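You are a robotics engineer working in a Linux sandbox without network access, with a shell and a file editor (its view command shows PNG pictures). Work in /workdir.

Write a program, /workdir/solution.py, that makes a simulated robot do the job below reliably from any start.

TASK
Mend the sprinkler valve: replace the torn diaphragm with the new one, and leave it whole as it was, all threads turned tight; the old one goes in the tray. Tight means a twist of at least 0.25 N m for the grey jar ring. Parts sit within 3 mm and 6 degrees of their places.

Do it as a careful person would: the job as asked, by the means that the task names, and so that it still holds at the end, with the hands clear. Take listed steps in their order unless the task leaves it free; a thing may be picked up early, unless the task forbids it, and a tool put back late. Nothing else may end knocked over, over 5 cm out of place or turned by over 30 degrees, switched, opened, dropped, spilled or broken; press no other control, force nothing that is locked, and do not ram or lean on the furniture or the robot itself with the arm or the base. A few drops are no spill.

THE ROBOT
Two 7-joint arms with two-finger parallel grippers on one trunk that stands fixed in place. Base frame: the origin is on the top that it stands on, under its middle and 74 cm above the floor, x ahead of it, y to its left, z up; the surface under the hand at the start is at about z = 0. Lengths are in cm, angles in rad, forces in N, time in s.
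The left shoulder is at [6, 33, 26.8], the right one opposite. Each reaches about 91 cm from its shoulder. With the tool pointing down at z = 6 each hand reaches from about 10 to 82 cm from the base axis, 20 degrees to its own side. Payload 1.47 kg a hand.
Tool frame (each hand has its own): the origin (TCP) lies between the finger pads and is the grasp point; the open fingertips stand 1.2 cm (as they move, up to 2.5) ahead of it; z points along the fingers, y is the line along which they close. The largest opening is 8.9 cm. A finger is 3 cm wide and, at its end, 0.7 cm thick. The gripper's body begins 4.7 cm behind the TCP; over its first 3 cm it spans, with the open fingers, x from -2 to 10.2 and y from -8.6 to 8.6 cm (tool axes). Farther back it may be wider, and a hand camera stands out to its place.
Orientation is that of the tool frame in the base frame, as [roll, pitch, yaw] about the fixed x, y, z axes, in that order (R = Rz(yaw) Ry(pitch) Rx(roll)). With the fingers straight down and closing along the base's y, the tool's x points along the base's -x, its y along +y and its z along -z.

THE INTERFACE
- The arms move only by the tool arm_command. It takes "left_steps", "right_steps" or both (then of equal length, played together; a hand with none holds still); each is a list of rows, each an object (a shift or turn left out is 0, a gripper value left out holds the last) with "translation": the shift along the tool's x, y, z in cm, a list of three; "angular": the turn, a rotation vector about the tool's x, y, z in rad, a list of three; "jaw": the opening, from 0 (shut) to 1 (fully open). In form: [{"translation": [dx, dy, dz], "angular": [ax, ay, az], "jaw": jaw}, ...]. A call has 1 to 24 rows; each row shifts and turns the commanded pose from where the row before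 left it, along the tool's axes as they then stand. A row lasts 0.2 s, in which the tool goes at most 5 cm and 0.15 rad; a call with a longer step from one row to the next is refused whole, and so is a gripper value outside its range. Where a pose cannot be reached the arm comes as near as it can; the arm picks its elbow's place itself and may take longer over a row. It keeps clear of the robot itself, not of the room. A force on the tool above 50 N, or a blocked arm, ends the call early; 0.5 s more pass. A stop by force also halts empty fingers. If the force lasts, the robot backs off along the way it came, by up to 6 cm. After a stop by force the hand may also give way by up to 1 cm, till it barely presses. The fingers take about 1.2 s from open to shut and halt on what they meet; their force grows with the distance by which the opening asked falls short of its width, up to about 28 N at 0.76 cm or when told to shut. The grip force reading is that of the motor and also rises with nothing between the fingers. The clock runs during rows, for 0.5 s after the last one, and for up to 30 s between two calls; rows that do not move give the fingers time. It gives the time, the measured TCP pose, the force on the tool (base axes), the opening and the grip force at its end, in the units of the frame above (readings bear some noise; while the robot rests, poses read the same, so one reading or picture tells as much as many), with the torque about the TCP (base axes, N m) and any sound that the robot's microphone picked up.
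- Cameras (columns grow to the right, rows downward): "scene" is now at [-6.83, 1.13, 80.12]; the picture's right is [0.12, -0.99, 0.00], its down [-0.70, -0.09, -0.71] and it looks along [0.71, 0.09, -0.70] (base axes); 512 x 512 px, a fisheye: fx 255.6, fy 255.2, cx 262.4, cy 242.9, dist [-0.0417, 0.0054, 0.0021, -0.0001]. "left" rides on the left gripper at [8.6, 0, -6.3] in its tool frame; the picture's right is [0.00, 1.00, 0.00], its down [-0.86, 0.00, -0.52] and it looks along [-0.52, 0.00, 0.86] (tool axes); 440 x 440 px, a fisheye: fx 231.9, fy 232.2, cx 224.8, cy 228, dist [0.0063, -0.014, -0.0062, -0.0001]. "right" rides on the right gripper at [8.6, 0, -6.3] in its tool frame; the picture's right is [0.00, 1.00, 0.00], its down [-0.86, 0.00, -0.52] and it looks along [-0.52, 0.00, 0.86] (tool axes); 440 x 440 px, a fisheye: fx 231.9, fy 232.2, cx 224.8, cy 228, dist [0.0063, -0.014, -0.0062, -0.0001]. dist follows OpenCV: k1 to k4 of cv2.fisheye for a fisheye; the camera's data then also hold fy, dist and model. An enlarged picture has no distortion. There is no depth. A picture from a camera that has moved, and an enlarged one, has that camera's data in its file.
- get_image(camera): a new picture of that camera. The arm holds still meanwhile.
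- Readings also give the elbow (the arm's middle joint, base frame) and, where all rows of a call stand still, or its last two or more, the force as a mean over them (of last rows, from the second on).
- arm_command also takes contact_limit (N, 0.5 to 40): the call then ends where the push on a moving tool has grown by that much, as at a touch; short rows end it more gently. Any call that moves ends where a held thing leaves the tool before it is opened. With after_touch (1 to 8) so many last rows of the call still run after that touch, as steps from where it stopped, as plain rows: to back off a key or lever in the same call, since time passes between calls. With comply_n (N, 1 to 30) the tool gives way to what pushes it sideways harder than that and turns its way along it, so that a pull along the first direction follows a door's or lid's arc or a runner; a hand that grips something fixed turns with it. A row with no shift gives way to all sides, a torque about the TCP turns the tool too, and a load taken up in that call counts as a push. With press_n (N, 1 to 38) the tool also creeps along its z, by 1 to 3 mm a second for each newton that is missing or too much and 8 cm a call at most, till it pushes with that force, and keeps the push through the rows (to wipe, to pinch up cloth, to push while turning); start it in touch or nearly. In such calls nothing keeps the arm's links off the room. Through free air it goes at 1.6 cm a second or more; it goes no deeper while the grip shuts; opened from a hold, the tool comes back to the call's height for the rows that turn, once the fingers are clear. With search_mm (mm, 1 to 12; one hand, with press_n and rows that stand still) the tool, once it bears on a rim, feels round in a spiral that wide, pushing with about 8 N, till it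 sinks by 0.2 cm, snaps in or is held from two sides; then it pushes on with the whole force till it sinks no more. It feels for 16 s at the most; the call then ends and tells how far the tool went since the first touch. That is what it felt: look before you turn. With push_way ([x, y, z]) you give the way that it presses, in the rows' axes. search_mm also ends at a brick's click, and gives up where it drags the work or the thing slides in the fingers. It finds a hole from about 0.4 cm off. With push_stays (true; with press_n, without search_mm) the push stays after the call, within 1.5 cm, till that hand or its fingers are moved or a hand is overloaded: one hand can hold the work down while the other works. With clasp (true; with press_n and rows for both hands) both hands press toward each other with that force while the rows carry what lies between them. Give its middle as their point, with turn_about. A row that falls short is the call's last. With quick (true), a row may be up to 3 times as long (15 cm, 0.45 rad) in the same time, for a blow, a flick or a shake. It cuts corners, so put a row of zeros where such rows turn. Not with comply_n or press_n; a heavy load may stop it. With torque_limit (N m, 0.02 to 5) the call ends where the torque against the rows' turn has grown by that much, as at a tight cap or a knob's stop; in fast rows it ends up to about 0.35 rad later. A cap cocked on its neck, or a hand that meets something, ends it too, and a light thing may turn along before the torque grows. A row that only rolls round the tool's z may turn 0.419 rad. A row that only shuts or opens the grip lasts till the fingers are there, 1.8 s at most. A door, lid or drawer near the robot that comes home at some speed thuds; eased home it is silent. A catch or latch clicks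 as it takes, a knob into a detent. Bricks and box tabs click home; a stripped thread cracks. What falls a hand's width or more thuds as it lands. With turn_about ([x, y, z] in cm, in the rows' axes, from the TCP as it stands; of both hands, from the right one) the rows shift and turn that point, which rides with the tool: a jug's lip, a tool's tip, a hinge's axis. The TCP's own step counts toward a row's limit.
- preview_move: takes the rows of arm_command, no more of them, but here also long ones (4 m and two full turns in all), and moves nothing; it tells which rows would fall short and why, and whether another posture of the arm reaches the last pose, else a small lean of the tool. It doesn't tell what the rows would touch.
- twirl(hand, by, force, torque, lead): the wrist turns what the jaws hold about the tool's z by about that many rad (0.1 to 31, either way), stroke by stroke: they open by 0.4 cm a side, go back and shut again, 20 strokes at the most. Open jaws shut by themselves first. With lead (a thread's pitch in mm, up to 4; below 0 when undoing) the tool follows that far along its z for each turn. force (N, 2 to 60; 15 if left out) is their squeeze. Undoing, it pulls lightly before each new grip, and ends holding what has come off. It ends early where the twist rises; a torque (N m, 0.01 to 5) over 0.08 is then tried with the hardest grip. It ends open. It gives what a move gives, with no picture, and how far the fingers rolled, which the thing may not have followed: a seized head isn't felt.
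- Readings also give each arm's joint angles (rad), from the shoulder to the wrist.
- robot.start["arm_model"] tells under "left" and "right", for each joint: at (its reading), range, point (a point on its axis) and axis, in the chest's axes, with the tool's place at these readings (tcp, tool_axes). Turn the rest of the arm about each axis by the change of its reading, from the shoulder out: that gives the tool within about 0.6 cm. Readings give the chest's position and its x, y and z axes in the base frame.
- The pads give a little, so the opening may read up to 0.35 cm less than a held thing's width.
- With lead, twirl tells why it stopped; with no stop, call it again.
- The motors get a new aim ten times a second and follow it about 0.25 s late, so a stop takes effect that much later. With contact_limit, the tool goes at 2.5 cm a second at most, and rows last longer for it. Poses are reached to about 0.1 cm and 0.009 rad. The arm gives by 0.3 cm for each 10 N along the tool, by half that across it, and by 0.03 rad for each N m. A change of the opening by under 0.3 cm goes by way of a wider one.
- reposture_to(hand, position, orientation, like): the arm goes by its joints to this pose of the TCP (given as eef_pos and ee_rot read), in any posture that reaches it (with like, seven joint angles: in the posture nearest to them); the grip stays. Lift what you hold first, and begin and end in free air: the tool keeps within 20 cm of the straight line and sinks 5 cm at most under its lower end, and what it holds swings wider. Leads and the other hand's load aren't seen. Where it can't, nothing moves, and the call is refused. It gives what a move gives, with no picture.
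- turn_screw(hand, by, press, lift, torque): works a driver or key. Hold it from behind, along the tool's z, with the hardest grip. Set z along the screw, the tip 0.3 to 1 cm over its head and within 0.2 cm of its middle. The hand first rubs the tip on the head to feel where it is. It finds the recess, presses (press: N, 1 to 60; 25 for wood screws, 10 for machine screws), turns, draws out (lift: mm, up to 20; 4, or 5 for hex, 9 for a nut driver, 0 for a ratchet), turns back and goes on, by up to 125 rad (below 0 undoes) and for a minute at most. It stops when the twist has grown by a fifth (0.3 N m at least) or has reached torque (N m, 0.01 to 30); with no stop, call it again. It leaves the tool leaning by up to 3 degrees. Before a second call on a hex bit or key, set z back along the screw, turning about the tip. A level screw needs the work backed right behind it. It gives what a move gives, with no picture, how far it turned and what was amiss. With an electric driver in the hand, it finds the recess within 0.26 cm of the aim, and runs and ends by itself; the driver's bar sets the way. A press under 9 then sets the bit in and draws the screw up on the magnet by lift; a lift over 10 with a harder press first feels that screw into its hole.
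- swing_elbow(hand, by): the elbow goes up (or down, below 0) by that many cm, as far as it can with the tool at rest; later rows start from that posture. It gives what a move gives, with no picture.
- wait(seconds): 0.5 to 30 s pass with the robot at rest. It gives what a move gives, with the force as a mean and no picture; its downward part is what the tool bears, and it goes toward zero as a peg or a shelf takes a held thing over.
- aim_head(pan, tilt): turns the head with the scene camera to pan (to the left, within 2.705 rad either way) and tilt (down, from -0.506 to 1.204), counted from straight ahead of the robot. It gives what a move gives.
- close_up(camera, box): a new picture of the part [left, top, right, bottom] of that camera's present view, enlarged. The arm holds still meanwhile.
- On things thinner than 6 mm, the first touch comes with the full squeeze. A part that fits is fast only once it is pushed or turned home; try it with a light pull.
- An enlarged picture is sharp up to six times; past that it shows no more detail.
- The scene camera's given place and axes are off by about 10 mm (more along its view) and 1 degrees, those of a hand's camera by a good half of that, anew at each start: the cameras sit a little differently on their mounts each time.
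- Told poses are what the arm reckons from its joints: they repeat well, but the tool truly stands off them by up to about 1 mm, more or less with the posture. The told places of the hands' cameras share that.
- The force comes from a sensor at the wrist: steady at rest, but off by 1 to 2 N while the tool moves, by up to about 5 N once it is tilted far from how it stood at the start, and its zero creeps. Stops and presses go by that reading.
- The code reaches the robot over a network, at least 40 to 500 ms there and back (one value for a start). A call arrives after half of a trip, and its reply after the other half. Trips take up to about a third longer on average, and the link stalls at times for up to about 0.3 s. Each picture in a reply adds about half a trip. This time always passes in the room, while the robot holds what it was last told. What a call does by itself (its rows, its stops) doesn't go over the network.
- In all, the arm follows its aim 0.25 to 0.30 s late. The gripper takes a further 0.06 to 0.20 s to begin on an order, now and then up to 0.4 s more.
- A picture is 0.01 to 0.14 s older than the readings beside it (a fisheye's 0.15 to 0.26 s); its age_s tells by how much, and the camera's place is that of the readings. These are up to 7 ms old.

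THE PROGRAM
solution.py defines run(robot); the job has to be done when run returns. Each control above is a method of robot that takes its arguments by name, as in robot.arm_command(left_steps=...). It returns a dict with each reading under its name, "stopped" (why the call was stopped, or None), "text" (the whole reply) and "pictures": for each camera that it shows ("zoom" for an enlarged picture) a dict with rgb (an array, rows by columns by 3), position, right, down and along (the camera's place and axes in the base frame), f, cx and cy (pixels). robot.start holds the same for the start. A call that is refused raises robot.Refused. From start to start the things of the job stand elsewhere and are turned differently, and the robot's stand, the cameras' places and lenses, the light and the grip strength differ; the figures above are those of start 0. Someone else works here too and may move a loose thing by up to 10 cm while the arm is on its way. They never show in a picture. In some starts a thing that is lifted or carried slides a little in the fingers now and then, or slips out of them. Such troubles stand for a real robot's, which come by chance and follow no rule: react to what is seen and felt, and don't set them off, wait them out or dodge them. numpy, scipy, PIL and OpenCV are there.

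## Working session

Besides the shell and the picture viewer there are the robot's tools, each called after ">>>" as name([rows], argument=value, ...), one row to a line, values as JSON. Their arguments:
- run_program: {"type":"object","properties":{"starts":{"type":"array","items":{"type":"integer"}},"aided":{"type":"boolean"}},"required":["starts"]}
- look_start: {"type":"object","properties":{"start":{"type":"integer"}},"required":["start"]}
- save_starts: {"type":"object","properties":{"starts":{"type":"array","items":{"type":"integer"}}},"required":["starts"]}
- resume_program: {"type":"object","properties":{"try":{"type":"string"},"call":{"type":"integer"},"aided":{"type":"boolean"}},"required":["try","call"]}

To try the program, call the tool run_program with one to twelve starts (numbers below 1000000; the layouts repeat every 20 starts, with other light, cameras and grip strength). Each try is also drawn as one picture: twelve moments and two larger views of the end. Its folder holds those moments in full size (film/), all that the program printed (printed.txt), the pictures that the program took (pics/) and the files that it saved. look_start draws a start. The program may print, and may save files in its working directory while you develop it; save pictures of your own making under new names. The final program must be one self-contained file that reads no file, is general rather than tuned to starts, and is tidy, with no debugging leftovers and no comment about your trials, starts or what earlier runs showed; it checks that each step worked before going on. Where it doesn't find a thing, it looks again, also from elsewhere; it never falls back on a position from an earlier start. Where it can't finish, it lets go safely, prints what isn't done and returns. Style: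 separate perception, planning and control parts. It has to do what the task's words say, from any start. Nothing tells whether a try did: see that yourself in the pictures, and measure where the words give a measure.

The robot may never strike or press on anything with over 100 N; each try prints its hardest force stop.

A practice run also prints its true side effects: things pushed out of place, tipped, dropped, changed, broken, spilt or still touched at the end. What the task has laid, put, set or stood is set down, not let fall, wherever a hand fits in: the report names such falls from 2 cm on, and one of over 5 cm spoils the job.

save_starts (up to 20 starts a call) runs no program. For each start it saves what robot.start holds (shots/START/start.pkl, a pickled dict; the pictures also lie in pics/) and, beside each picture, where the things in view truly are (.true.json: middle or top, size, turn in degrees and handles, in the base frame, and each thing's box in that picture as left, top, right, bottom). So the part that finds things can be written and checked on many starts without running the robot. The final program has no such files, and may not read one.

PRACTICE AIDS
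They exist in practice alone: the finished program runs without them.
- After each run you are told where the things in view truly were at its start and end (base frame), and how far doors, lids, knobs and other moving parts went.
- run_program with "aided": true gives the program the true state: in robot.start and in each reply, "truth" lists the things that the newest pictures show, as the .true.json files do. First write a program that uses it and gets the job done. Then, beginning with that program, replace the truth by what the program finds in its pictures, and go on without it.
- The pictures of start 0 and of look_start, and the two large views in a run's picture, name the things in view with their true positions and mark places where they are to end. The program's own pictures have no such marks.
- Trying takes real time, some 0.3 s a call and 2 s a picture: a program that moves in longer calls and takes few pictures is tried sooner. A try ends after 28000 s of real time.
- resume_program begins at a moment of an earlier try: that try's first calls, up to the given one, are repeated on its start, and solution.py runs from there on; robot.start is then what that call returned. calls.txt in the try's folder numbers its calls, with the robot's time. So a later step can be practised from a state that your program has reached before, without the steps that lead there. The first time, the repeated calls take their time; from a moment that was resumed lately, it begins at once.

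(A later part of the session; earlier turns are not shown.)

```bash
cd /workdir && cat src/a_models.py src/b_perception.py
```

```text
"""Replaces the torn diaphragm of a jar-top sprinkler valve.

The ring is unscrewed; ring, bonnet and spring are put on the mat; the torn diaphragm goes into
the tray; the new one, the spring, the bonnet and the ring go back in, and the ring is tightened.
Lengths are in cm and angles in rad. A pose is a 4 x 4 matrix, in the base frame unless noted.
"""
from collections import namedtuple
from functools import partial

import cv2
import numpy as np
from scipy import ndimage
from scipy.optimize import least_squares
from scipy.spatial.transform import Rotation


# ======================================================================================
# Geometry
# ======================================================================================

def frame(position=(0, 0, 0), axes=np.eye(3)):
    pose = np.eye(4)
    pose[:3, :3], pose[:3, 3] = axes, position
    return pose


def turn(x=0.0, y=0.0, z=0.0):
    """The rotation that has the given rotation vector."""
    return cv2.Rodrigues(np.array([x, y, z], float))[0]


def inverse(pose):
    return frame(-pose[:3, :3].T @ pose[:3, 3], pose[:3, :3].T)


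def transform(pose, points):
    return np.asarray(points) @ pose[:3, :3].T + pose[:3, 3]


def shifted(pose, x=0.0, y=0.0, z=0.0):
    return frame(pose[:3, 3] + [x, y, z], pose[:3, :3])


def at_height(pose, z):
    return shifted(pose, z=z - pose[2, 3])


def wrap(angle):
    return (angle + np.pi) % (2 * np.pi) - np.pi


def downward(heading):
    """Tool axes with the fingers pointing down and the camera on the side of `heading`."""
    return turn(z=heading) @ np.diag([1.0, -1.0, -1.0])


def heading_of(pose):
    return np.arctan2(pose[0, 1], -pose[1, 1])


def lean_of(pose):
    """The angle between a pose's z axis and the upright."""
    return np.arccos(np.clip(pose[2, 2], -1, 1))


def apart(a, b):
    """The level distance between two poses."""
    return np.hypot(*(a[:2, 3] - b[:2, 3]))


def lattice(*axes):
    return np.stack(np.meshgrid(*axes, indexing='ij'), -1)


# ======================================================================================
# Models of the parts and of the hand
# ======================================================================================

class Lathe:
    """A body of revolution about z, given by its (radius, z) profile.

    `rims` are the corners of the profile that show as edges; `walls` are the pieces
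    (radius, z, radius, z) of the profile whose silhouettes show.
    """
    CELL = 0.02
    SPACING = 0.2

    def __init__(self, profile, rims, walls):
        self.profile, self.walls = np.array(profile, float), walls
        self.radius, self.height = self.profile.max(0)
        section = np.zeros((int(self.height / self.CELL) + 12, int(self.radius / self.CELL) + 16), np.uint8)
        corners = np.round(self.profile / self.CELL + 5).astype(np.int32)
        corners[self.profile[:, 0] == 0, 0] = 0
        self.section = cv2.erode(cv2.fillPoly(section, [corners], 1), np.ones((5, 5), np.uint8)) > 0
        self.rims, self.rim_tangents = self.circles(self.profile[rims], self.SPACING)
        self.hull = self.circles(self.profile, 0.5)[0]

    @staticmethod
    def circles(corners, spacing):
        points, tangents = [], []
        for radius, z in corners[corners[:, 0] > 0]:
            a = np.linspace(0, 2 * np.pi, max(24, int(2 * np.pi * radius / spacing)), endpoint=False)
            points.append(np.c_[radius * np.cos(a), radius * np.sin(a), 0 * a + z])
            tangents.append(np.c_[-np.sin(a), np.cos(a), 0 * a])
        return np.vstack(points), np.vstack(tangents)

    def contains(self, points):
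        row = np.clip(points[..., 2] / self.CELL + 5.5, 0, self.section.shape[0] - 1)
        column = np.minimum(np.hypot(points[..., 0], points[..., 1]) / self.CELL + 5.5, self.section.shape[1] - 1)
        return self.section[row.astype(int), column.astype(int)]

    def edges(self, eye):
        """Points and tangents of the lines that can show as edges from `eye`."""
        points, tangents = [self.rims], [self.rim_tangents]
        for r0, z0, r1, z1 in self.walls:
            slope = (r1 - r0) / (z1 - z0)
            cosine = (r0 + slope * (eye[2] - z0)) / max(np.hypot(eye[0], eye[1]), 1e-6)
            if abs(cosine) > 0.8:
                continue
            z = np.arange(z0 + self.SPACING / 2, z1, self.SPACING)
            radius = r0 + slope * (z - z0)
            for a in np.arctan2(eye[1], eye[0]) + np.arccos(cosine) * np.array([1, -1]):
                points.append(np.c_[radius * np.cos(a), radius * np.sin(a), z])
                tangents.append(np.tile([slope * np.cos(a), slope * np.sin(a), 1], (len(z), 1)))
        return np.vstack(points), np.vstack(tangents)


class Coil:
    """A right-handed coil spring with closed ends, standing on z = 0."""

    def __init__(self, radius, wire, height, turns):
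        self.wire, self.radius, self.height = wire, radius + wire, height
        t = np.linspace(0, turns, 25 * turns)
        end, closed = 1.12 * wire, 3.75 * wire
        z = np.interp(t, [0, 1, turns - 1, turns], [end, closed, height - closed, height - end])
        self.line = np.c_[radius * np.cos(2 * np.pi * t), radius * np.sin(2 * np.pi * t), z]
        self.tangents = np.gradient(self.line, axis=0)
        self.tangents /= np.linalg.norm(self.tangents, axis=1, keepdims=True)
        self.hull = Lathe.circles(np.array([[self.radius, 0], [self.radius, height]]), 0.5)[0]

    def contains(self, points):
        return np.zeros(points.shape[:-1], bool)

    def edges(self, eye):
        across = np.cross(self.tangents, eye - self.line)
        across *= self.wire / np.linalg.norm(across, axis=1, keepdims=True)
        points = np.vstack([self.line + across, self.line - across])
        rays = (eye - points) / np.linalg.norm(eye - points, axis=1, keepdims=True)
        offsets = self.line - points[:, None]
        ahead = np.einsum('ijk,ik->ij', offsets, rays)
        behind_wire = (ahead > 0.25) & ((offsets ** 2).sum(2) - ahead ** 2 < (1.5 * self.wire) ** 2)
        seen = ~behind_wire.any(1)
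        return points[seen], np.vstack([self.tangents, self.tangents])[seen]


class Plate:
    """The top of a box that stands on z = 0."""

    def __init__(self, length, width, height):
        corners = np.array([[-1, -1], [1, -1], [1, 1], [-1, 1], [-1, -1]]) * [length / 2, width / 2]
        sides = [np.linspace(a, b, int(np.hypot(*(b - a)) / 0.4))[2:-2] for a, b in zip(corners, corners[1:])]
        self.points = np.pad(np.vstack(sides), ((0, 0), (0, 1)), constant_values=height)
        self.tangents = np.pad(np.vstack([np.gradient(side, axis=0) for side in sides]), ((0, 0), (0, 1)))

    def contains(self, points):
        return np.zeros(points.shape[:-1], bool)

    def edges(self, eye):
        return self.points, self.tangents


class Stack:
    """Shapes on a common axis, each with the height of its foot."""

    def __init__(self, layers):
        self.layers = layers
        self.height = max(foot + shape.height for shape, foot in layers)

    def contains(self, points):
        return np.any([shape.contains(points - [0, 0, foot]) for shape, foot in self.layers], axis=0)

    def edges(self, eye):
        found = [(shape.edges(eye - [0, 0, foot]), foot) for shape, foot in self.layers if isinstance(shape, Lathe)]
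        return np.vstack([e[0] + [0, 0, foot] for e, foot in found]), np.vstack([e[1] for e, _ in found])


class Fingers:
    """The hand at a given opening, in the tool frame."""

    def __init__(self, gap):
        self.gap = gap
        self.tip = np.interp(gap, [0, 2.5, 5.8, 7.5, 8.9], [2.45, 2.4, 2.0, 1.65, 1.2])

    def contains(self, points):
        out, back = np.abs(points[..., 1]) - self.gap / 2, self.tip - points[..., 2]
        thickness = np.where(back > 1, 1.6 + np.clip(1.8 * (back - 3.5), 0, 3.6), 0.85)
        return (np.abs(points[..., 0]) < 1.56) & (out > -0.06) & (out < thickness) & (back > -0.1)

    def underside(self):
        """Points on the fingers, their links, the palm, the camera and the wrist."""
        half, flare = self.gap / 2, np.linspace(0, 2.1, 6)
        pieces = [lattice(np.linspace(-1.5, 1.5, 5), [half, half + 0.7], [self.tip]),
                  lattice(np.linspace(-1.5, 1.5, 5), [half + 1.2], [self.tip - 1]),
                  *[np.c_[0 * flare + x, half + 1.3 + 1.8 * flare, self.tip - 3.8 - flare] for x in (-0.8, 0.8)],
                  lattice([-2.2, 0, 2.2], np.linspace(0, 5.2, 5), [-4.7]),
                  lattice(np.linspace(6, 10.4, 4), [0, 2.2], [-4.7]),
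                  lattice([-5.8, -4], [0, 2], [-7.5]),
                  lattice([-5.5, 0, 5.5], [0, 5.5], [-13])]
        side = np.vstack([piece.reshape(-1, 3) for piece in pieces])
        return np.vstack([side, side * [1, -1, 1]])


RING_SHAPE = Lathe([(2.55, 0), (2.85, 0), (2.85, 1.85), (2.715, 2), (1.93, 2), (1.875, 1.93), (1.82, 1.76),
                    (2.55, 1.76)], rims=[0, 3, 4, 5, 6], walls=[(2.92, 0.1, 2.92, 1.8)])
BONNET_SHAPE = Lathe([(0, 0), (2.05, 0), (2.05, 0.64), (2.42, 0.64), (2.42, 1), (1.81, 1.03), (1.655, 2.8),
                      (1.4, 3.05), (1.2, 3.05), (1.2, 5.5), (1.05, 5.7), (0, 5.7)],
                     rims=[1, 3, 4, 5, 6, 9, 10], walls=[(1.81, 1.03, 1.655, 2.8), (1.2, 4.1, 1.2, 5.5)])
SPRING_SHAPE = Coil(radius=0.758, wire=0.08, height=2.2, turns=6)
DIAPHRAGM_SHAPE = Lathe([(0, 0), (1.1, 0), (1.1, 0.88), (2.06, 0.9), (2.06, 1.15), (1.85, 1.15), (1.78, 1.3),
                         (1.7, 1.15), (1.37, 1.15), (1.37, 1.4), (0.6, 1.4), (0.6, 3.07), (0.455, 3.2), (0, 3.2)],
                        rims=[1, 3, 4, 9, 10, 11, 12], walls=[(0.6, 1.4, 0.6, 3.07), (1.1, 0, 1.1, 0.88)])
BODY_SHAPE = Lathe([(0, 0), (1.5, 0), (1.5, 6), (2.4, 6.9), (2.4, 8.9), (2.36, 8.96), (2.215, 8.96), (2.14, 8.8),
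                    (2.14, 8.03), (1.75, 8.03), (1.75, 6.5), (0, 6.5)],
                   rims=[5, 6, 7, 8], walls=[(2.4, 7.5, 2.4, 8.8)])

# seat: height of the foot in the valve; entry: how much higher it first meets its guide;
# grip: height of the TCP over the foot; width: the opening that holds it; squeeze: the opening asked for.
Part = namedtuple('Part', 'name shape seat entry grip width squeeze')
RING = Part('jar ring', RING_SHAPE, 8.45, 1.1, 2.5, 5.8, 0.0)
BONNET = Part('bonnet', BONNET_SHAPE, 8.35, 0.65, 5.55, 2.44, 0.0)
SPRING = Part('spring', SPRING_SHAPE, 8.5, 1.8, 3.1, 1.68, 1.3)
TORN = Part('torn diaphragm', DIAPHRAGM_SHAPE, 7.1, 1.0, 4.4, 1.2, 0.0)
NEW = Part('new diaphragm', DIAPHRAGM_SHAPE, 7.1, 1.0, 4.4, 1.2, 0.0)

RING_HOME = 7.7             # height of the ring's foot when it is screwed down
PITCH = 0.25
BOARD = (26.0, 8.6, 1.6)    # length, width and height of the valve's board
PIPES = (25.0, 4.8, 6.6)    # the room that the pipes take up on it
TRAY = (11.0, 9.0, 2.4)
TRAY_FLOOR = 0.4

MAX_GAP = 8.9
SHOULDERS = {'left': np.array([6.0, 33.0]), 'right': np.array([6.0, -33.0])}
MAST = [(-1.0, (9.0, 9.0, 5.0)), (1.7, (11.4, 5.0, 11.0)), (-1.0, (6.0, 5.4, 45.0))]    # boxes: middle x and size
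NOMINAL_MOUNT = frame([8.6, 0, -6.3], turn(y=-0.5439) @ turn(z=np.pi / 2))


# ======================================================================================
# Perception
# ======================================================================================

EDGE_CONTRAST = 0.04    # the gradient of log colour at which an edge counts half

Sighting = namedtuple('Sighting', 'pose support')


def camera_pose(picture):
    return frame(picture['position'], np.c_[picture['right'], picture['down'], picture['along']])


class View:
    """An enlarged (pinhole) picture with its camera's pose and, for a hand camera, the hand's."""

    def __init__(self, picture, camera, tool=None, gap=MAX_GAP):
        self.rgb, self.f = picture['rgb'], picture['f']
        self.centre = np.array([picture['cx'], picture['cy']])
        self.camera, self.tool = camera, tool
        self.screens = [] if tool is None else [(Fingers(gap), tool)]
        colour = cv2.GaussianBlur(np.log(self.rgb.astype(np.float32) + 14), (0, 0), 1.1)
        grey = colour.mean(2, keepdims=True)
        colour = grey + 2.5 * (colour - grey)
        self.gradients = [cv2.Sobel(colour, cv2.CV_32F, dx, 1 - dx, scale=1 / 8) for dx in (1, 0)]
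        self.oriented = None

    def project(self, points, camera=None):
        local = transform(inverse(self.camera if camera is None else camera), points)
        return self.centre + self.f * local[..., :2] / np.maximum(local[..., 2:], 1e-3)

    def shows(self, pixels):
        return ((pixels > 4) & (pixels < np.array(self.rgb.shape[1::-1]) - 5)).all(-1)

    def scale(self, point):
        """Pixels per cm at a point."""
        return self.f / transform(inverse(self.camera), point)[2]

    def outline(self, shape, pose, screens=(), camera=None):
        """The visible edge points of a placed shape, with their pixels and normals."""
        camera = self.camera if camera is None else camera
        eye = camera[:3, 3]
        points, tangents = shape.edges(transform(inverse(pose), eye))
        placed = transform(pose, points)
        pixels = self.project(placed, camera)
        rays = (eye - placed) / np.linalg.norm(eye - placed, axis=1, keepdims=True)
        steps = np.r_[np.arange(0.06, 1, 0.08), np.arange(1, 8, 0.15)]
        path = placed[:, None] + rays[:, None] * steps[:, None]
        seen = self.shows(pixels)
        for screen, where in [(shape, pose), *screens, *self.screens]:
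            seen &= ~screen.contains(transform(inverse(where), path)).any(1)
        along = self.project(transform(pose, points + 0.01 * tangents), camera) - pixels
        along /= np.linalg.norm(along, axis=1, keepdims=True) + 1e-9
        return points[seen], pixels[seen], np.c_[-along[:, 1], along[:, 0]][seen]

    def screened(self, points, screens=()):
        """Which points the fingers, or what they hold, hide."""
        rays = points - self.camera[:3, 3]
        rays = rays / np.linalg.norm(rays, axis=-1, keepdims=True)
        hidden = np.zeros(points.shape[:-1], bool)
        for distance in np.arange(6, 16, 0.25):
            for screen, where in [*screens, *self.screens]:
                hidden |= screen.contains(transform(inverse(where), self.camera[:3, 3] + distance * rays))
        return ndimage.binary_dilation(hidden, iterations=3)

    @staticmethod
    def edge_strength(gx, gy, nx, ny):
        across = np.linalg.norm(gx * nx + gy * ny, axis=-1)
        return np.maximum(0, across - np.linalg.norm(gy * nx - gx * ny, axis=-1))

    def nearest_edges(self, pixels, normals, reach):
        """For each pixel, how far along its normal the likeliest edge lies, and that edge's weight."""
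        steps = np.arange(-np.ceil(1.5 * reach) - 1, np.ceil(1.5 * reach) + 1.1, 0.5)
        probes = (pixels[:, None] + steps[:, None] * normals[:, None]).astype(np.float32)
        gx, gy = (cv2.remap(g, probes, None, cv2.INTER_LINEAR) for g in self.gradients)
        strength = self.edge_strength(gx, gy, normals[:, 0, None, None], normals[:, 1, None, None])
        before, here, after = strength[:, :-2], strength[:, 1:-1], strength[:, 2:]
        weight = ((here >= before) & (here > after)) * here / (here + EDGE_CONTRAST)
        best = np.arange(len(pixels)), (weight * np.exp(-0.5 * (steps[1:-1] / reach) ** 2)).argmax(1)
        bend = np.minimum(before[best] - 2 * here[best] + after[best], -1e-9)
        return steps[1:-1][best[1]] + 0.5 * np.clip(0.5 * (before[best] - after[best]) / bend, -0.5, 0.5), weight[best]

    def support(self, shape, pose, screens=()):
        """The share of a placed shape's visible edges that the picture bears out."""
        _, pixels, normals = self.outline(shape, pose, screens)
        if len(pixels) < 20:
            return 0.0
        offsets, weights = self.nearest_edges(pixels, normals, 1.0)
        return float(np.mean(np.minimum(1, weights / 0.3) * (np.abs(offsets) < 1.2)))

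    def best_shift(self, pixels, normals, reach):
        """The shift of an outline, within `reach` pixels, that covers the most edges; and how well."""
        margin = 200
        if self.oriented is None:
            self.oriented = []
            for a in np.arange(8, dtype=np.float32) * np.float32(np.pi / 8):
                strength = self.edge_strength(*self.gradients, np.cos(a), np.sin(a))
                strength = cv2.dilate(strength / (strength + EDGE_CONTRAST), np.ones((3, 3), np.uint8))
                self.oriented.append(np.pad(strength, margin))
        reach = 2 * int(min(reach, margin) / 2)
        bins = np.round(np.arctan2(normals[:, 1], normals[:, 0]) / (np.pi / 8)).astype(int) % 8
        votes = np.zeros((reach + 1, reach + 1), np.float32)
        for (u, v), k in zip(np.round(pixels).astype(int) + margin, bins):
            votes += self.oriented[k][v - reach:v + reach + 1:2, u - reach:u + reach + 1:2]
        row, column = np.unravel_index(votes.argmax(), votes.shape)
        return 2 * np.array([column, row]) - reach, votes.max() / max(len(pixels), 40)

    def colours(self, points):
        """Masks of mat, wood, red and blue at a grid of points, and of those that are in the picture."""
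        pixels = self.project(points).astype(np.float32)
        rgb = cv2.remap(cv2.GaussianBlur(self.rgb, (0, 0), 0.8), pixels, None, cv2.INTER_LINEAR)
        red, green, blue = np.moveaxis(np.log(rgb.astype(np.float32) + 6), -1, 0)
        shown = self.shows(pixels)
        over_red, over_blue = green - red, green - blue
        greenish = shown & (np.minimum(over_red, over_blue) > 0.07)
        tint = [np.median(c[greenish]) if greenish.sum() > 50 else 0.2 for c in (over_red, over_blue)]
        redder, bluer = tint[0] - over_red, tint[1] - over_blue
        return {'shown': shown,
                'mat': shown & (redder < 0.55 * tint[0]) & (bluer < 0.65 * tint[1]),
                'wood': shown & (redder > 0.2) & (redder < 0.6) & (bluer < 0.02),
                'red': shown & (redder > 0.42) & (bluer > 0.02),
                'blue': shown & (bluer > 0.45) & (redder < 0.1)}


def fit_edges(shape, views, place, spread, values=None, reaches=(5, 3, 2, 1.5), screens=()):
    """Adjusts some values till a shape's edges lie on those of the views.

    place(values, view) gives the poses of the camera and of the shape; `spread` is how far
    each value is expected to be from zero.
    """
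    values = np.zeros(len(spread)) if values is None else values
    for reach in reaches:
        matches = []
        for view in views:
            camera, pose = place(values, view)
            points, pixels, normals = view.outline(shape, pose, screens, camera)
            if len(points):
                offsets, weights = view.nearest_edges(pixels, normals, reach)
                matches.append((view, points, pixels + offsets[:, None] * normals, weights[:, None] * normals))

        def misfit(trial):
            errors = [trial / spread * 0.25]
            for view, points, targets, normals in matches:
                camera, pose = place(trial, view)
                errors.append(((view.project(transform(pose, points), camera) - targets) * normals).sum(1))
            return np.concatenate(errors)

        values = least_squares(misfit, values, x_scale=spread, loss='cauchy', f_scale=reach / 4, max_nfev=12).x
    return values


def slide_onto(view, shape, pose, reach, screens=()):
    """A pose moved level by up to `reach` to where its outline covers the most edges; and how well."""
    points, pixels, normals = view.outline(shape, pose, screens)
    if len(points) < 20:
        return pose, 0.0
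    middle = transform(pose, points.mean(0))
    shift, votes = view.best_shift(pixels, normals, reach * view.scale(middle))
    ray = view.camera[:3, :3] @ np.r_[(view.project(middle) + shift - view.centre) / view.f, 1]
    eye = view.camera[:3, 3]
    return shifted(pose, *(eye + ray * (middle[2] - eye[2]) / ray[2] - middle)), votes


LEVEL = np.array([0.5, 0.5, 1e-4, 1e-5, 1e-5, 1.0])     # spreads for a thing that stands on a known surface
FREE = np.array([0.5, 0.5, 0.5, 0.15, 0.15, 1.0])


def refine(view, shape, pose, spread=LEVEL, screens=(), reaches=(5, 3, 2, 1.5), axes=np.eye(3)):
    """The pose near the given one that fits the view best.

    `spread` is how far it may shift along the three `axes`, tip about the first two and spin about its own z.
    """
    spin = 1.0 if isinstance(shape, (Coil, Plate)) else 0.0
    spread = np.array(spread, float)

    def place(values, _):
        turned = turn(*axes[:, :2] @ values[3:5]) @ pose[:3, :3] @ turn(z=spin * values[5])
        return view.camera, frame(pose[:3, 3] + axes @ values[:3], turned)

    found = place(fit_edges(shape, [view], place, spread, None, reaches, screens), view)[1]
    return Sighting(found, view.support(shape, found, screens))


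def locate(view, shape, guesses, reach, spread=LEVEL, screens=(), spins=8):
    """Looks for a shape within `reach` of any of the guessed poses."""
    if isinstance(shape, Coil):
        guesses = [guess @ frame(axes=turn(z=a)) for guess in guesses for a in np.arange(spins) * 2 * np.pi / spins]
    tries = sorted((slide_onto(view, shape, guess, reach, screens) for guess in guesses), key=lambda t: -t[1])
    sightings = []
    for pose, _ in tries[:3]:
        pose = slide_onto(view, shape, pose, 0.4, screens)[0]
        sightings.append(refine(view, shape, pose, spread, screens))
    return max(sightings, key=lambda sighting: sighting.support)


def track_held(view, shape, expected, screens):
    """Finds a held shape, which may have slid along the fingers or been pushed askew."""
    axes = view.tool[:3, :3]
    slides = [shifted(expected, *axes[:, 2] * depth) for depth in np.arange(-1.0, 1.5, 0.05)]
    outlines = [view.outline(shape, pose, screens)[1:] for pose in slides]
    slid = slides[np.argmax([view.best_shift(*outline, 2)[1] for outline in outlines])]
    slid = refine(view, shape, slid, [1e-4, 0.1, 0.5, 1e-5, 1e-5, 1], screens, axes=axes)
    middle = frame([0, 0, shape.height / 2])
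    tipped = [slid.pose @ middle @ frame(axes=turn(*slid.pose[:3, :3].T @ axes[:, 1] * a)) @ inverse(middle)
              for a in (0, -0.15, 0.15, -0.3, 0.3)]
    askew = locate(view, shape, tipped, 1.0, FREE, screens, spins=1)
    return askew if askew.support > slid.support + 0.05 else slid


class Calibration:
    """Finds a hand camera's mount and the valve's axis together, from views of the valve."""
    SPREAD = np.array([0.7, 0.7, 0.7, 0.012, 0.012, 0.012, 2.0, 2.0])

    def __init__(self, shape, guess):
        self.shape, self.guess = shape, guess
        self.values = np.zeros(8)
        self.views, self.anchors = [], []

    def mount(self, values=None):
        values = self.values if values is None else values
        return NOMINAL_MOUNT @ frame(values[:3], turn(*values[3:6]))

    def valve(self, values=None):
        return shifted(self.guess, *(self.values if values is None else values)[6:])

    def place(self, values, view):
        return view.tool @ self.mount(values), self.valve(values)

    def add(self, view, reach):
        """Takes in a view in which the valve may be up to `reach` off its expected place."""
        view.camera = self.place(self.values, view)[0]
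        tries = [slide_onto(view, self.shape, shifted(self.valve(), z=z), reach) for z in (-1, 0, 1)]
        pose = slide_onto(view, self.shape, max(tries, key=lambda t: t[1])[0], 0.5)[0]
        pose = refine(view, self.shape, pose, [0.5, 0.5, 1, 0.02, 0.02, 1], reaches=(6, 4, 3, 2)).pose
        if view.support(self.shape, pose) < 0.4:
            return False
        points = view.outline(self.shape, pose)[0][::10]
        self.views.append(view)
        self.anchors.append((points, view.project(transform(pose, points))))

        def misfit(values):
            errors = [values / self.SPREAD]
            for seen, (local, pixels) in zip(self.views, self.anchors):
                camera, valve = self.place(values, seen)
                errors.append(0.3 * (seen.project(transform(valve, local), camera) - pixels).ravel())
            return np.concatenate(errors)

        self.values = least_squares(misfit, self.values, x_scale=self.SPREAD).x
        return True

    def finish(self):
        """Fits all views at once and gives the support of each."""
        self.values = fit_edges(self.shape, self.views, self.place, self.SPREAD, self.values, (4, 3, 2, 1.5))
        for view in self.views:
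            view.camera = self.place(self.values, view)[0]
        return [view.support(self.shape, self.valve()) for view in self.views]


def inside_box(points, pose, size, margin=0.0):
    """Which points lie over a level rectangle."""
    local = np.abs((points[..., :2] - pose[:2, 3]) @ pose[:2, :2])
    return (local[..., 0] < size[0] / 2 + margin) & (local[..., 1] < size[1] / 2 + margin)


def find_rectangle(points, filled, edged, size):
    """The pose of the rectangle that best fits a top-down grid of evidence, and a score up to 1.

    `filled` is 1 where the thing's colour shows, -1 where it doesn't and 0 where that is unknown;
    `edged` is the same for the colour that is wanted just inside the rectangle's border.
    """
    cell = points[1, 0, 0] - points[0, 0, 0]
    half = int((np.hypot(*size[:2]) / 2 + 1.5) / cell)
    patch = lattice(*[np.arange(-half, half + 1) * cell] * 2)

    def best_at(angle):
        pose = frame(axes=turn(z=angle))
        core, body, around = (inside_box(patch, pose, size, m).astype(np.float32) for m in (-1.2, 0, 1.2))
        layers = [(filled, body), (edged, body - core), (-filled, around - body)]
        scores = sum(cv2.filter2D(image.astype(np.float32), -1, kernel / kernel.sum(), borderType=cv2.BORDER_CONSTANT)
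                     for image, kernel in layers) / 3
        peak = np.unravel_index(scores.argmax(), scores.shape)
        return float(scores[peak]), angle, points[peak][:2]

    _, angle, _ = max((best_at(a) for a in np.radians(np.arange(0, 180, 6))), key=lambda t: t[0])
    score, angle, middle = max((best_at(angle + a) for a in np.radians(np.arange(-4, 5))), key=lambda t: t[0])
    return Sighting(frame([*middle, 0], turn(z=angle)), score)


def find_board(view, points):
    colours = view.colours(points + [0, 0, BOARD[2]])
    shown = colours['shown']
    return find_rectangle(points, shown - 2.0 * colours['mat'], 2.0 * colours['wood'] - shown, BOARD)


def find_tray(view, points, hidden=False):
    colours = view.colours(points + [0, 0, TRAY[2] / 2])
    red = (2.0 * colours['red'] - colours['shown']) * ~np.asarray(hidden)
    return find_rectangle(points, red, red, TRAY)


def patch_around(pose, half, cell):
    """A top-down grid of points on the mat."""
    steps = np.arange(-half, half + cell / 2, cell)
    return lattice(pose[0, 3] + steps, pose[1, 3] + steps, [0.0])[:, :, 0]


def blue_share(view, pose):
    """How much of a diaphragm's plate and stem looks blue."""
    points = transform(pose, Lathe.circles(np.array([[1.0, 1.4], [0.3, 3.2], [0.5, 2.3]]), 0.2)[0])
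    red, _, blue = cv2.remap(view.rgb, view.project(points)[None].astype(np.float32), None, cv2.INTER_LINEAR)[0].T + 6.0
    return np.mean(blue > 1.35 * red)


def blobs(points, mask, smallest, largest):
    """The middles of a top-down mask's patches whose areas lie within the given bounds."""
    area = (points[1, 0, 0] - points[0, 0, 0]) ** 2
    labels, count = ndimage.label(mask, np.ones((3, 3)))
    patches = (points[labels == k] for k in range(1, count + 1))
    return [frame(patch.mean(0)) for patch in patches if smallest <= len(patch) * area <= largest]
```

```bash
cd /workdir && cat src/c_planning.py src/d_control.py
```

```text
# ======================================================================================
# Planning
# ======================================================================================

class Obstacles:
    """Distances to what stands on the table, from a grid of heights."""

    def __init__(self, table, heights):
        self.table, self.heights = table, heights
        self.levels = np.unique(heights[heights > 0])
        self.distances = np.stack([cv2.distanceTransform((heights < level).astype(np.uint8), cv2.DIST_L2, 5)
                                   for level in self.levels], -1) * table.CELL - table.CELL / 2

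    def room(self, points):
        """The distance from each point to the nearest obstacle."""
        above = np.maximum(0, points[..., 2:] - self.levels)
        return np.hypot(np.maximum(0, self.distances[self.table.cells(points)]), above).min(-1)

    def hide(self, points, eye):
        """Which points on the mat lie under or behind an obstacle for a camera at `eye`."""
        hidden = np.zeros(points.shape[:-1], bool)
        for z in np.arange(0.1, min(self.levels[-1], eye[2]), 0.5):
            hidden |= self.heights[self.table.cells(points + (eye - points) * z / eye[2])] > z
        return hidden


class Table:
    """What is known of the table: the valve's board, the tray, the loose parts and other things."""
    CELL = 0.5
    POINTS = lattice(np.arange(-4, 66, CELL), np.arange(-48, 48, CELL), [0.0])[:, :, 0]
    CLUTTER_HEIGHT = 4.5
    CARD_SLOPE, CARD_HEIGHT = 2.1, 28.0

    def __init__(self, board, tray):
        self.board, self.tray = board, tray
        self.inside = [TORN, SPRING, BONNET, RING]
        self.loose = {}
        self.clutter = np.zeros(self.POINTS.shape[:2])
        self.bare = np.zeros(self.POINTS.shape[:2], bool)

    def cells(self, points):
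        index = np.round((points[..., :2] - self.POINTS[0, 0, :2]) / self.CELL).astype(int)
        return tuple(np.clip(index[..., k], 0, self.POINTS.shape[k] - 1) for k in (0, 1))

    def distance_from(self, xy):
        return np.linalg.norm(self.POINTS[..., :2] - xy, axis=-1)

    def stack(self, without=None, ring_foot=RING.seat):
        """The valve's body with the parts that are in it."""
        parts = [part for part in self.inside if part is not without]
        return Stack([(BODY_SHAPE, 0)] + [(p.shape, ring_foot if p is RING else p.seat) for p in parts])

    def obstacles(self, without=None, clutter=True):
        heights = self.clutter * clutter

        def put(mask, height):
            heights[mask] = np.maximum(heights[mask], height)

        for x, size in MAST:
            put(inside_box(self.POINTS, frame([x, 0, 0]), size), size[2])
        for shoulder in SHOULDERS.values():
            put(self.distance_from(shoulder) < 9, 32)
        put(inside_box(self.POINTS, self.board, BOARD), BOARD[2])
        put(inside_box(self.POINTS, self.board, PIPES), PIPES[2])
        for shape, foot in self.stack(without).layers:
            put(self.distance_from(self.board[:2, 3]) < shape.radius, foot + shape.height)
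        if self.tray is not None:
            put(inside_box(self.POINTS, self.tray, TRAY) & ~inside_box(self.POINTS, self.tray, TRAY, -0.6), TRAY[2])
        for part, pose in self.loose.items():
            if part is not without:
                hull = transform(pose, part.shape.hull)
                corners = cv2.convexHull(np.stack(self.cells(hull)[::-1], 1).astype(np.int32))
                put(cv2.fillConvexPoly(np.zeros(heights.shape, np.uint8), corners, 1) > 0, round(hull[:, 2].max(), 1))
        return Obstacles(self, heights)

    def unexplained(self, view, points, colours, margin, clutter=True):
        """Which points on the mat show neither the mat nor something known."""
        known = self.obstacles(clutter=clutter).hide(points, view.camera[:3, 3])
        if self.tray is not None:
            known |= inside_box(points, self.tray, TRAY)
        cell = points[1, 0, 0] - points[0, 0, 0]
        return colours['shown'] & ~colours['mat'] & (ndimage.distance_transform_edt(~known) * cell > margin)

    def survey(self, view):
        """Notes the bare mat and takes all else that the head camera shows for an obstacle."""
        colours = view.colours(self.POINTS)
        self.bare = colours['mat']
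        robot = (self.POINTS[..., 0] < 15) & (np.abs(self.POINTS[..., 1]) < 6.5)
        for shoulder in SHOULDERS.values():
            robot |= self.distance_from(shoulder) < 14
        other = self.unexplained(view, self.POINTS, colours, 1.3, clutter=False) & ~robot
        other = ndimage.binary_opening(other, np.ones((2, 2)))
        self.clutter = other * self.CLUTTER_HEIGHT
        beyond = self.POINTS[..., 0] > self.board[0, 3] + 2
        labels, count = ndimage.label(ndimage.binary_opening(other & beyond, np.ones((9, 9))))
        for label in range(1, count + 1):
            self.add_card(labels == label)

    def add_card(self, silhouette):
        """Takes a large silhouette that runs out of the far side of the map for a card leaning back."""
        if not silhouette[-6:].any():
            return
        corners = cv2.convexHull(np.argwhere(silhouette)[:, ::-1].astype(np.int32))
        card = cv2.fillConvexPoly(np.zeros(silhouette.shape, np.uint8), corners, 1) > 0
        heights = np.minimum(self.CARD_HEIGHT, np.ceil(1 + self.CARD_SLOPE * self.CELL * np.cumsum(card, 0))) * card
        self.clutter = np.maximum(self.clutter, ndimage.maximum_filter(heights, (1, 5)))

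    def on_card(self, pose):
        return self.clutter[self.cells(pose[:3, 3])] > self.CLUTTER_HEIGHT

    def parking_spots(self, part, side):
        """Bare places for a part, the best first: roomy, near the valve and easy to reach."""
        room = self.obstacles(without=part).room(self.POINTS)
        room = np.minimum(room, ndimage.distance_transform_edt(self.bare) * self.CELL + 1) - part.shape.radius
        reach = self.distance_from(SHOULDERS[side])
        cost = (0.25 * self.distance_from(self.board[:2, 3]) - np.minimum(room, 5.0)
                + 0.6 * np.maximum(0, 28 - reach) + 0.6 * np.maximum(0, 20 - self.distance_from([0, 0])))
        cost[(room < 1.5) | (self.POINTS[..., 0] < 10)] = np.inf
        while np.isfinite(cost.min()):
            spot = self.POINTS[np.unravel_index(cost.argmin(), cost.shape)]
            cost[self.distance_from(spot[:2]) < 4] = np.inf
            yield frame(spot)


def outward(side, pose):
    """The heading away from an arm's base, at which its wrist is in the middle of its range."""
    x, y = pose[:2, 3] - SHOULDERS[side]
    return np.arctan2(y, x)


def tool_for(place, heading, grip):
    """The tool pose that stands a part upright at a place; `grip` is the part's pose in the tool frame."""
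    axis = downward(heading) @ grip[:3, 2]
    pivot = np.cross(axis, [0, 0, 1])
    axes = turn(*pivot / max(np.linalg.norm(pivot), 1e-9) * np.arccos(np.clip(axis[2], -1, 1))) @ downward(heading)
    return frame(place[:3, 3] - axes @ grip[:3, 3], axes)


def plain_grip(part):
    return frame([0, 0, part.grip], np.diag([1.0, -1.0, -1.0]))


def rank_tools(obstacles, side, place, grip, gap, target_height):
    """Tool poses all round a place, the best first: the hand has room and its camera sees the place."""
    hand, ranked = Fingers(gap).underside(), []
    target = place[:3, 3] + [0, 0, target_height]
    for twist in np.linspace(-2.5, 2.5, 21):
        tool = tool_for(place, outward(side, place) + twist, grip)
        room = obstacles.room(transform(tool, hand)).min()
        sight = obstacles.room(np.linspace(target, (tool @ NOMINAL_MOUNT)[:3, 3], 12)[2:]).min()
        if room > 0.2:
            ranked.append((0.2 * abs(twist) - min(room, 2.0) - 0.5 * min(sight, 1.5), len(ranked), tool))
    return [tool for *_, tool in sorted(ranked)]


def between(side, start, target, step, swing, twist=None):
    """Poses along a straight move, turning the way that keeps the wrist in its range.

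    `twist` is about how far the wrist is turned from its middle at the start, where that is known.
    """
    first = outward(side, start) + (twist or 0.0)
    first += wrap(heading_of(start) - first)
    sweep = outward(side, target) + wrap(heading_of(target) - outward(side, target)) - first
    if abs(wrap(sweep)) < 0.3:
        sweep = wrap(sweep)
    rest = Rotation.from_matrix(start[:3, :3].T @ turn(z=-sweep) @ target[:3, :3]).as_rotvec()
    shift = target[:3, 3] - start[:3, 3]
    count = max(1, int(np.ceil(max(np.linalg.norm(shift) / step, (abs(sweep) + np.linalg.norm(rest)) / swing))))
    return [frame(start[:3, 3] + shift * t, turn(z=sweep * t) @ start[:3, :3] @ turn(*rest * t))
            for t in np.arange(1, count + 1) / count]


def plan_route(obstacles, side, start, target, body, detour=False):
    """Waypoints up, across and down, as low as leaves room for `body` (points in the tool frame)."""
    stops = [start, target]
    if detour:
        middle = between(side, start, target, 5, 0.5)
        stops.insert(1, shifted(middle[len(middle) // 2], x=10))
    swept = np.vstack([transform(at_height(pose, 0), body) for a, b in zip(stops, stops[1:])
                       for pose in [a, *between(side, a, b, 1.5, 0.2)]])
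    height = max(start[2, 3], target[2, 3], 6.5 - swept[:, 2].min())
    while height < 40 and obstacles.room(swept + [0, 0, height]).min() < 1.6:
        height += 0.5
    return [at_height(stop, height) for stop in stops] + [target]


# ======================================================================================
# Control
# ======================================================================================

class Trouble(Exception):
    """A step did not work out."""


class FellShort(Trouble):
    """The arm could not get to a pose."""


class Dropped(Trouble):
    """The held part has left the fingers."""


class Link:
    """The robot, with its latest readings."""

    def __init__(self, robot):
        self.robot, self.readings, self.settled = robot, robot.start, False

    def act(self, control, **arguments):
        try:
            self.readings = getattr(self.robot, control)(**arguments)
        except self.robot.Refused as refusal:
            raise Trouble(f'{control} was refused: {refusal}')
        self.settled = False
        return self.readings

    def settle(self):
        if not self.settled:
            self.act('wait', seconds=0.8)
            self.settled = True

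    def close_up(self, camera, local, radius):
        """An enlarged picture of the ball of that radius round a point given in the camera's frame."""
        lens = self.robot.start['pictures'][camera]
        size = lens['rgb'].shape[0]
        aside = max(np.hypot(*local[:2]), 1e-6)
        middle = [lens['cx'], lens['cy']] + lens['f'] * np.arctan2(aside, local[2]) * local[:2] / aside
        half = np.clip(lens['f'] * np.arctan(radius / np.linalg.norm(local)), size / 12, size / 2.8)
        u, v = np.clip(middle, half, size - half)
        self.settle()
        box = [int(u - half), int(v - half), int(u + half), int(v + half)]
        return self.robot.close_up(camera=camera, box=box)['pictures']['zoom']


class Arm:
    """One arm with its gripper and its camera."""

    def __init__(self, link, side):
        self.link, self.side = link, side
        self.sign = 1 if side == 'left' else -1
        self.offsets = []           # of the tool's place as the camera's data give it, from its reading
        self.mount = NOMINAL_MOUNT
        self.valve = None           # the valve's axis as this arm sees it, once its camera is calibrated
        self.part = self.grip = None
        self.aim = self.pose

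    def reading(self, name):
        return self.link.readings[f'{self.side}_{name}']

    @property
    def pose(self):
        offset = np.mean(self.offsets, 0) if self.offsets else 0
        axes = Rotation.from_euler('xyz', self.reading('ee_rot')).as_matrix()
        return frame(np.array(self.reading('eef_pos')) + offset, axes)

    @property
    def gap(self):
        return self.reading('finger_gap')

    @property
    def twist(self):
        return self.sign * self.reading('joint angles')[6]

    def body(self, gap=None):
        """Points on the hand and on what it holds, in the tool frame."""
        points = Fingers(self.gap if gap is None else gap).underside()
        return points if self.part is None else np.vstack([points, transform(self.grip, self.part.shape.hull[::3])])

    def settle(self):
        """Lets the arm come to rest, and reckons further moves from where it really is."""
        self.link.settle()
        self.aim = self.pose
        self.check_hold()

    def check_hold(self):
        if self.part is not None and self.gap < self.part.width - 0.3:
            raise Dropped(f'the {self.part.name} slipped out of the fingers')

    def look(self, point, radius):
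        self.settle()
        picture = self.link.close_up(self.side, transform(inverse(self.pose @ self.mount), point), radius)
        tool = camera_pose(picture) @ inverse(NOMINAL_MOUNT)
        self.offsets.append(tool[:3, 3] - self.reading('eef_pos'))
        self.aim = self.pose
        return View(picture, tool @ self.mount, tool, self.gap)

    @staticmethod
    def rows(start, poses):
        steps = [inverse(a) @ b for a, b in zip([start, *poses], poses)]
        return [{'translation': step[:3, 3].tolist(), 'angular': Rotation.from_matrix(step[:3, :3]).as_rotvec().tolist()}
                for step in steps]

    def can_follow(self, route):
        poses = [self.aim]
        for k, stop in enumerate(route):
            poses += between(self.side, poses[-1], stop, 9.0, 0.6, self.twist if k < 2 else None)
        if len(poses) > 25:
            poses = [poses[k] for k in np.linspace(0, len(poses) - 1, 25).round().astype(int)]
        try:
            preview = self.link.robot.preview_move(**{f'{self.side}_steps': self.rows(poses[0], poses[1:])})
        except self.link.robot.Refused:
            return False
        return 'fall short' not in preview['text']

    def command(self, rows, **options):
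        """Sends rows and checks that a held part is still there; tells whether the call was stopped."""
        reply = self.link.act('arm_command', **{f'{self.side}_steps': rows}, **options)
        short = 'out of reach' in reply['text']
        if reply['stopped'] or short:
            self.aim = self.pose
        self.check_hold()
        if short:
            raise FellShort(f'the {self.side} arm fell short')
        return bool(reply['stopped'])

    def follow(self, poses, **options):
        for k in range(0, len(poses), 24):
            rows = self.rows(self.aim, poses[k:k + 24])
            self.aim = poses[k:k + 24][-1]
            if self.command(rows, **options):
                return True
        return False

    def feel(self, target, force, step=0.15):
        """Moves straight toward a pose till something pushes back; tells whether it did."""
        return self.follow(between(self.side, self.aim, target, step, 0.05, self.twist), contact_limit=force)

    def move(self, target):
        """Moves straight to a pose through free air."""
        if np.allclose(target, self.aim, atol=0.003):
            return
        step = 4.0 if self.part is None else 2.5
        if self.follow(between(self.side, self.aim, target, step, 0.14, self.twist)):
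            raise Trouble(f'the {self.side} arm was stopped on its way')

    def roll(self, angle, rate=0.41, lead=0.0, **options):
        """Turns about the tool's z, following a thread of the given pitch."""
        turns = np.linspace(0, angle, int(np.ceil(abs(angle) / rate)) + 1)[1:]
        return self.follow([self.aim @ frame([0, 0, lead * a / (2 * np.pi)], turn(z=a)) for a in turns], **options)

    def set_gap(self, gap):
        self.command([{'jaw': min(1.0, gap / MAX_GAP)}])

    def release(self, gap):
        self.part = None
        self.set_gap(gap)

    def line_up(self, place):
        """Brings the foot of the held part over a place as closely as the arm can."""
        for _ in range(5):
            self.settle()
            error = (place - self.pose @ self.grip)[:2, 3]
            if np.hypot(*error) < 0.05:
                break
            self.move(shifted(self.aim, *0.8 * error))

    def press(self, force, **options):
        """Pushes along the tool's z with the given force."""
        self.command([{'translation': [0, 0, 0]}] * 10, press_n=force, **options)
        self.aim = self.pose
```

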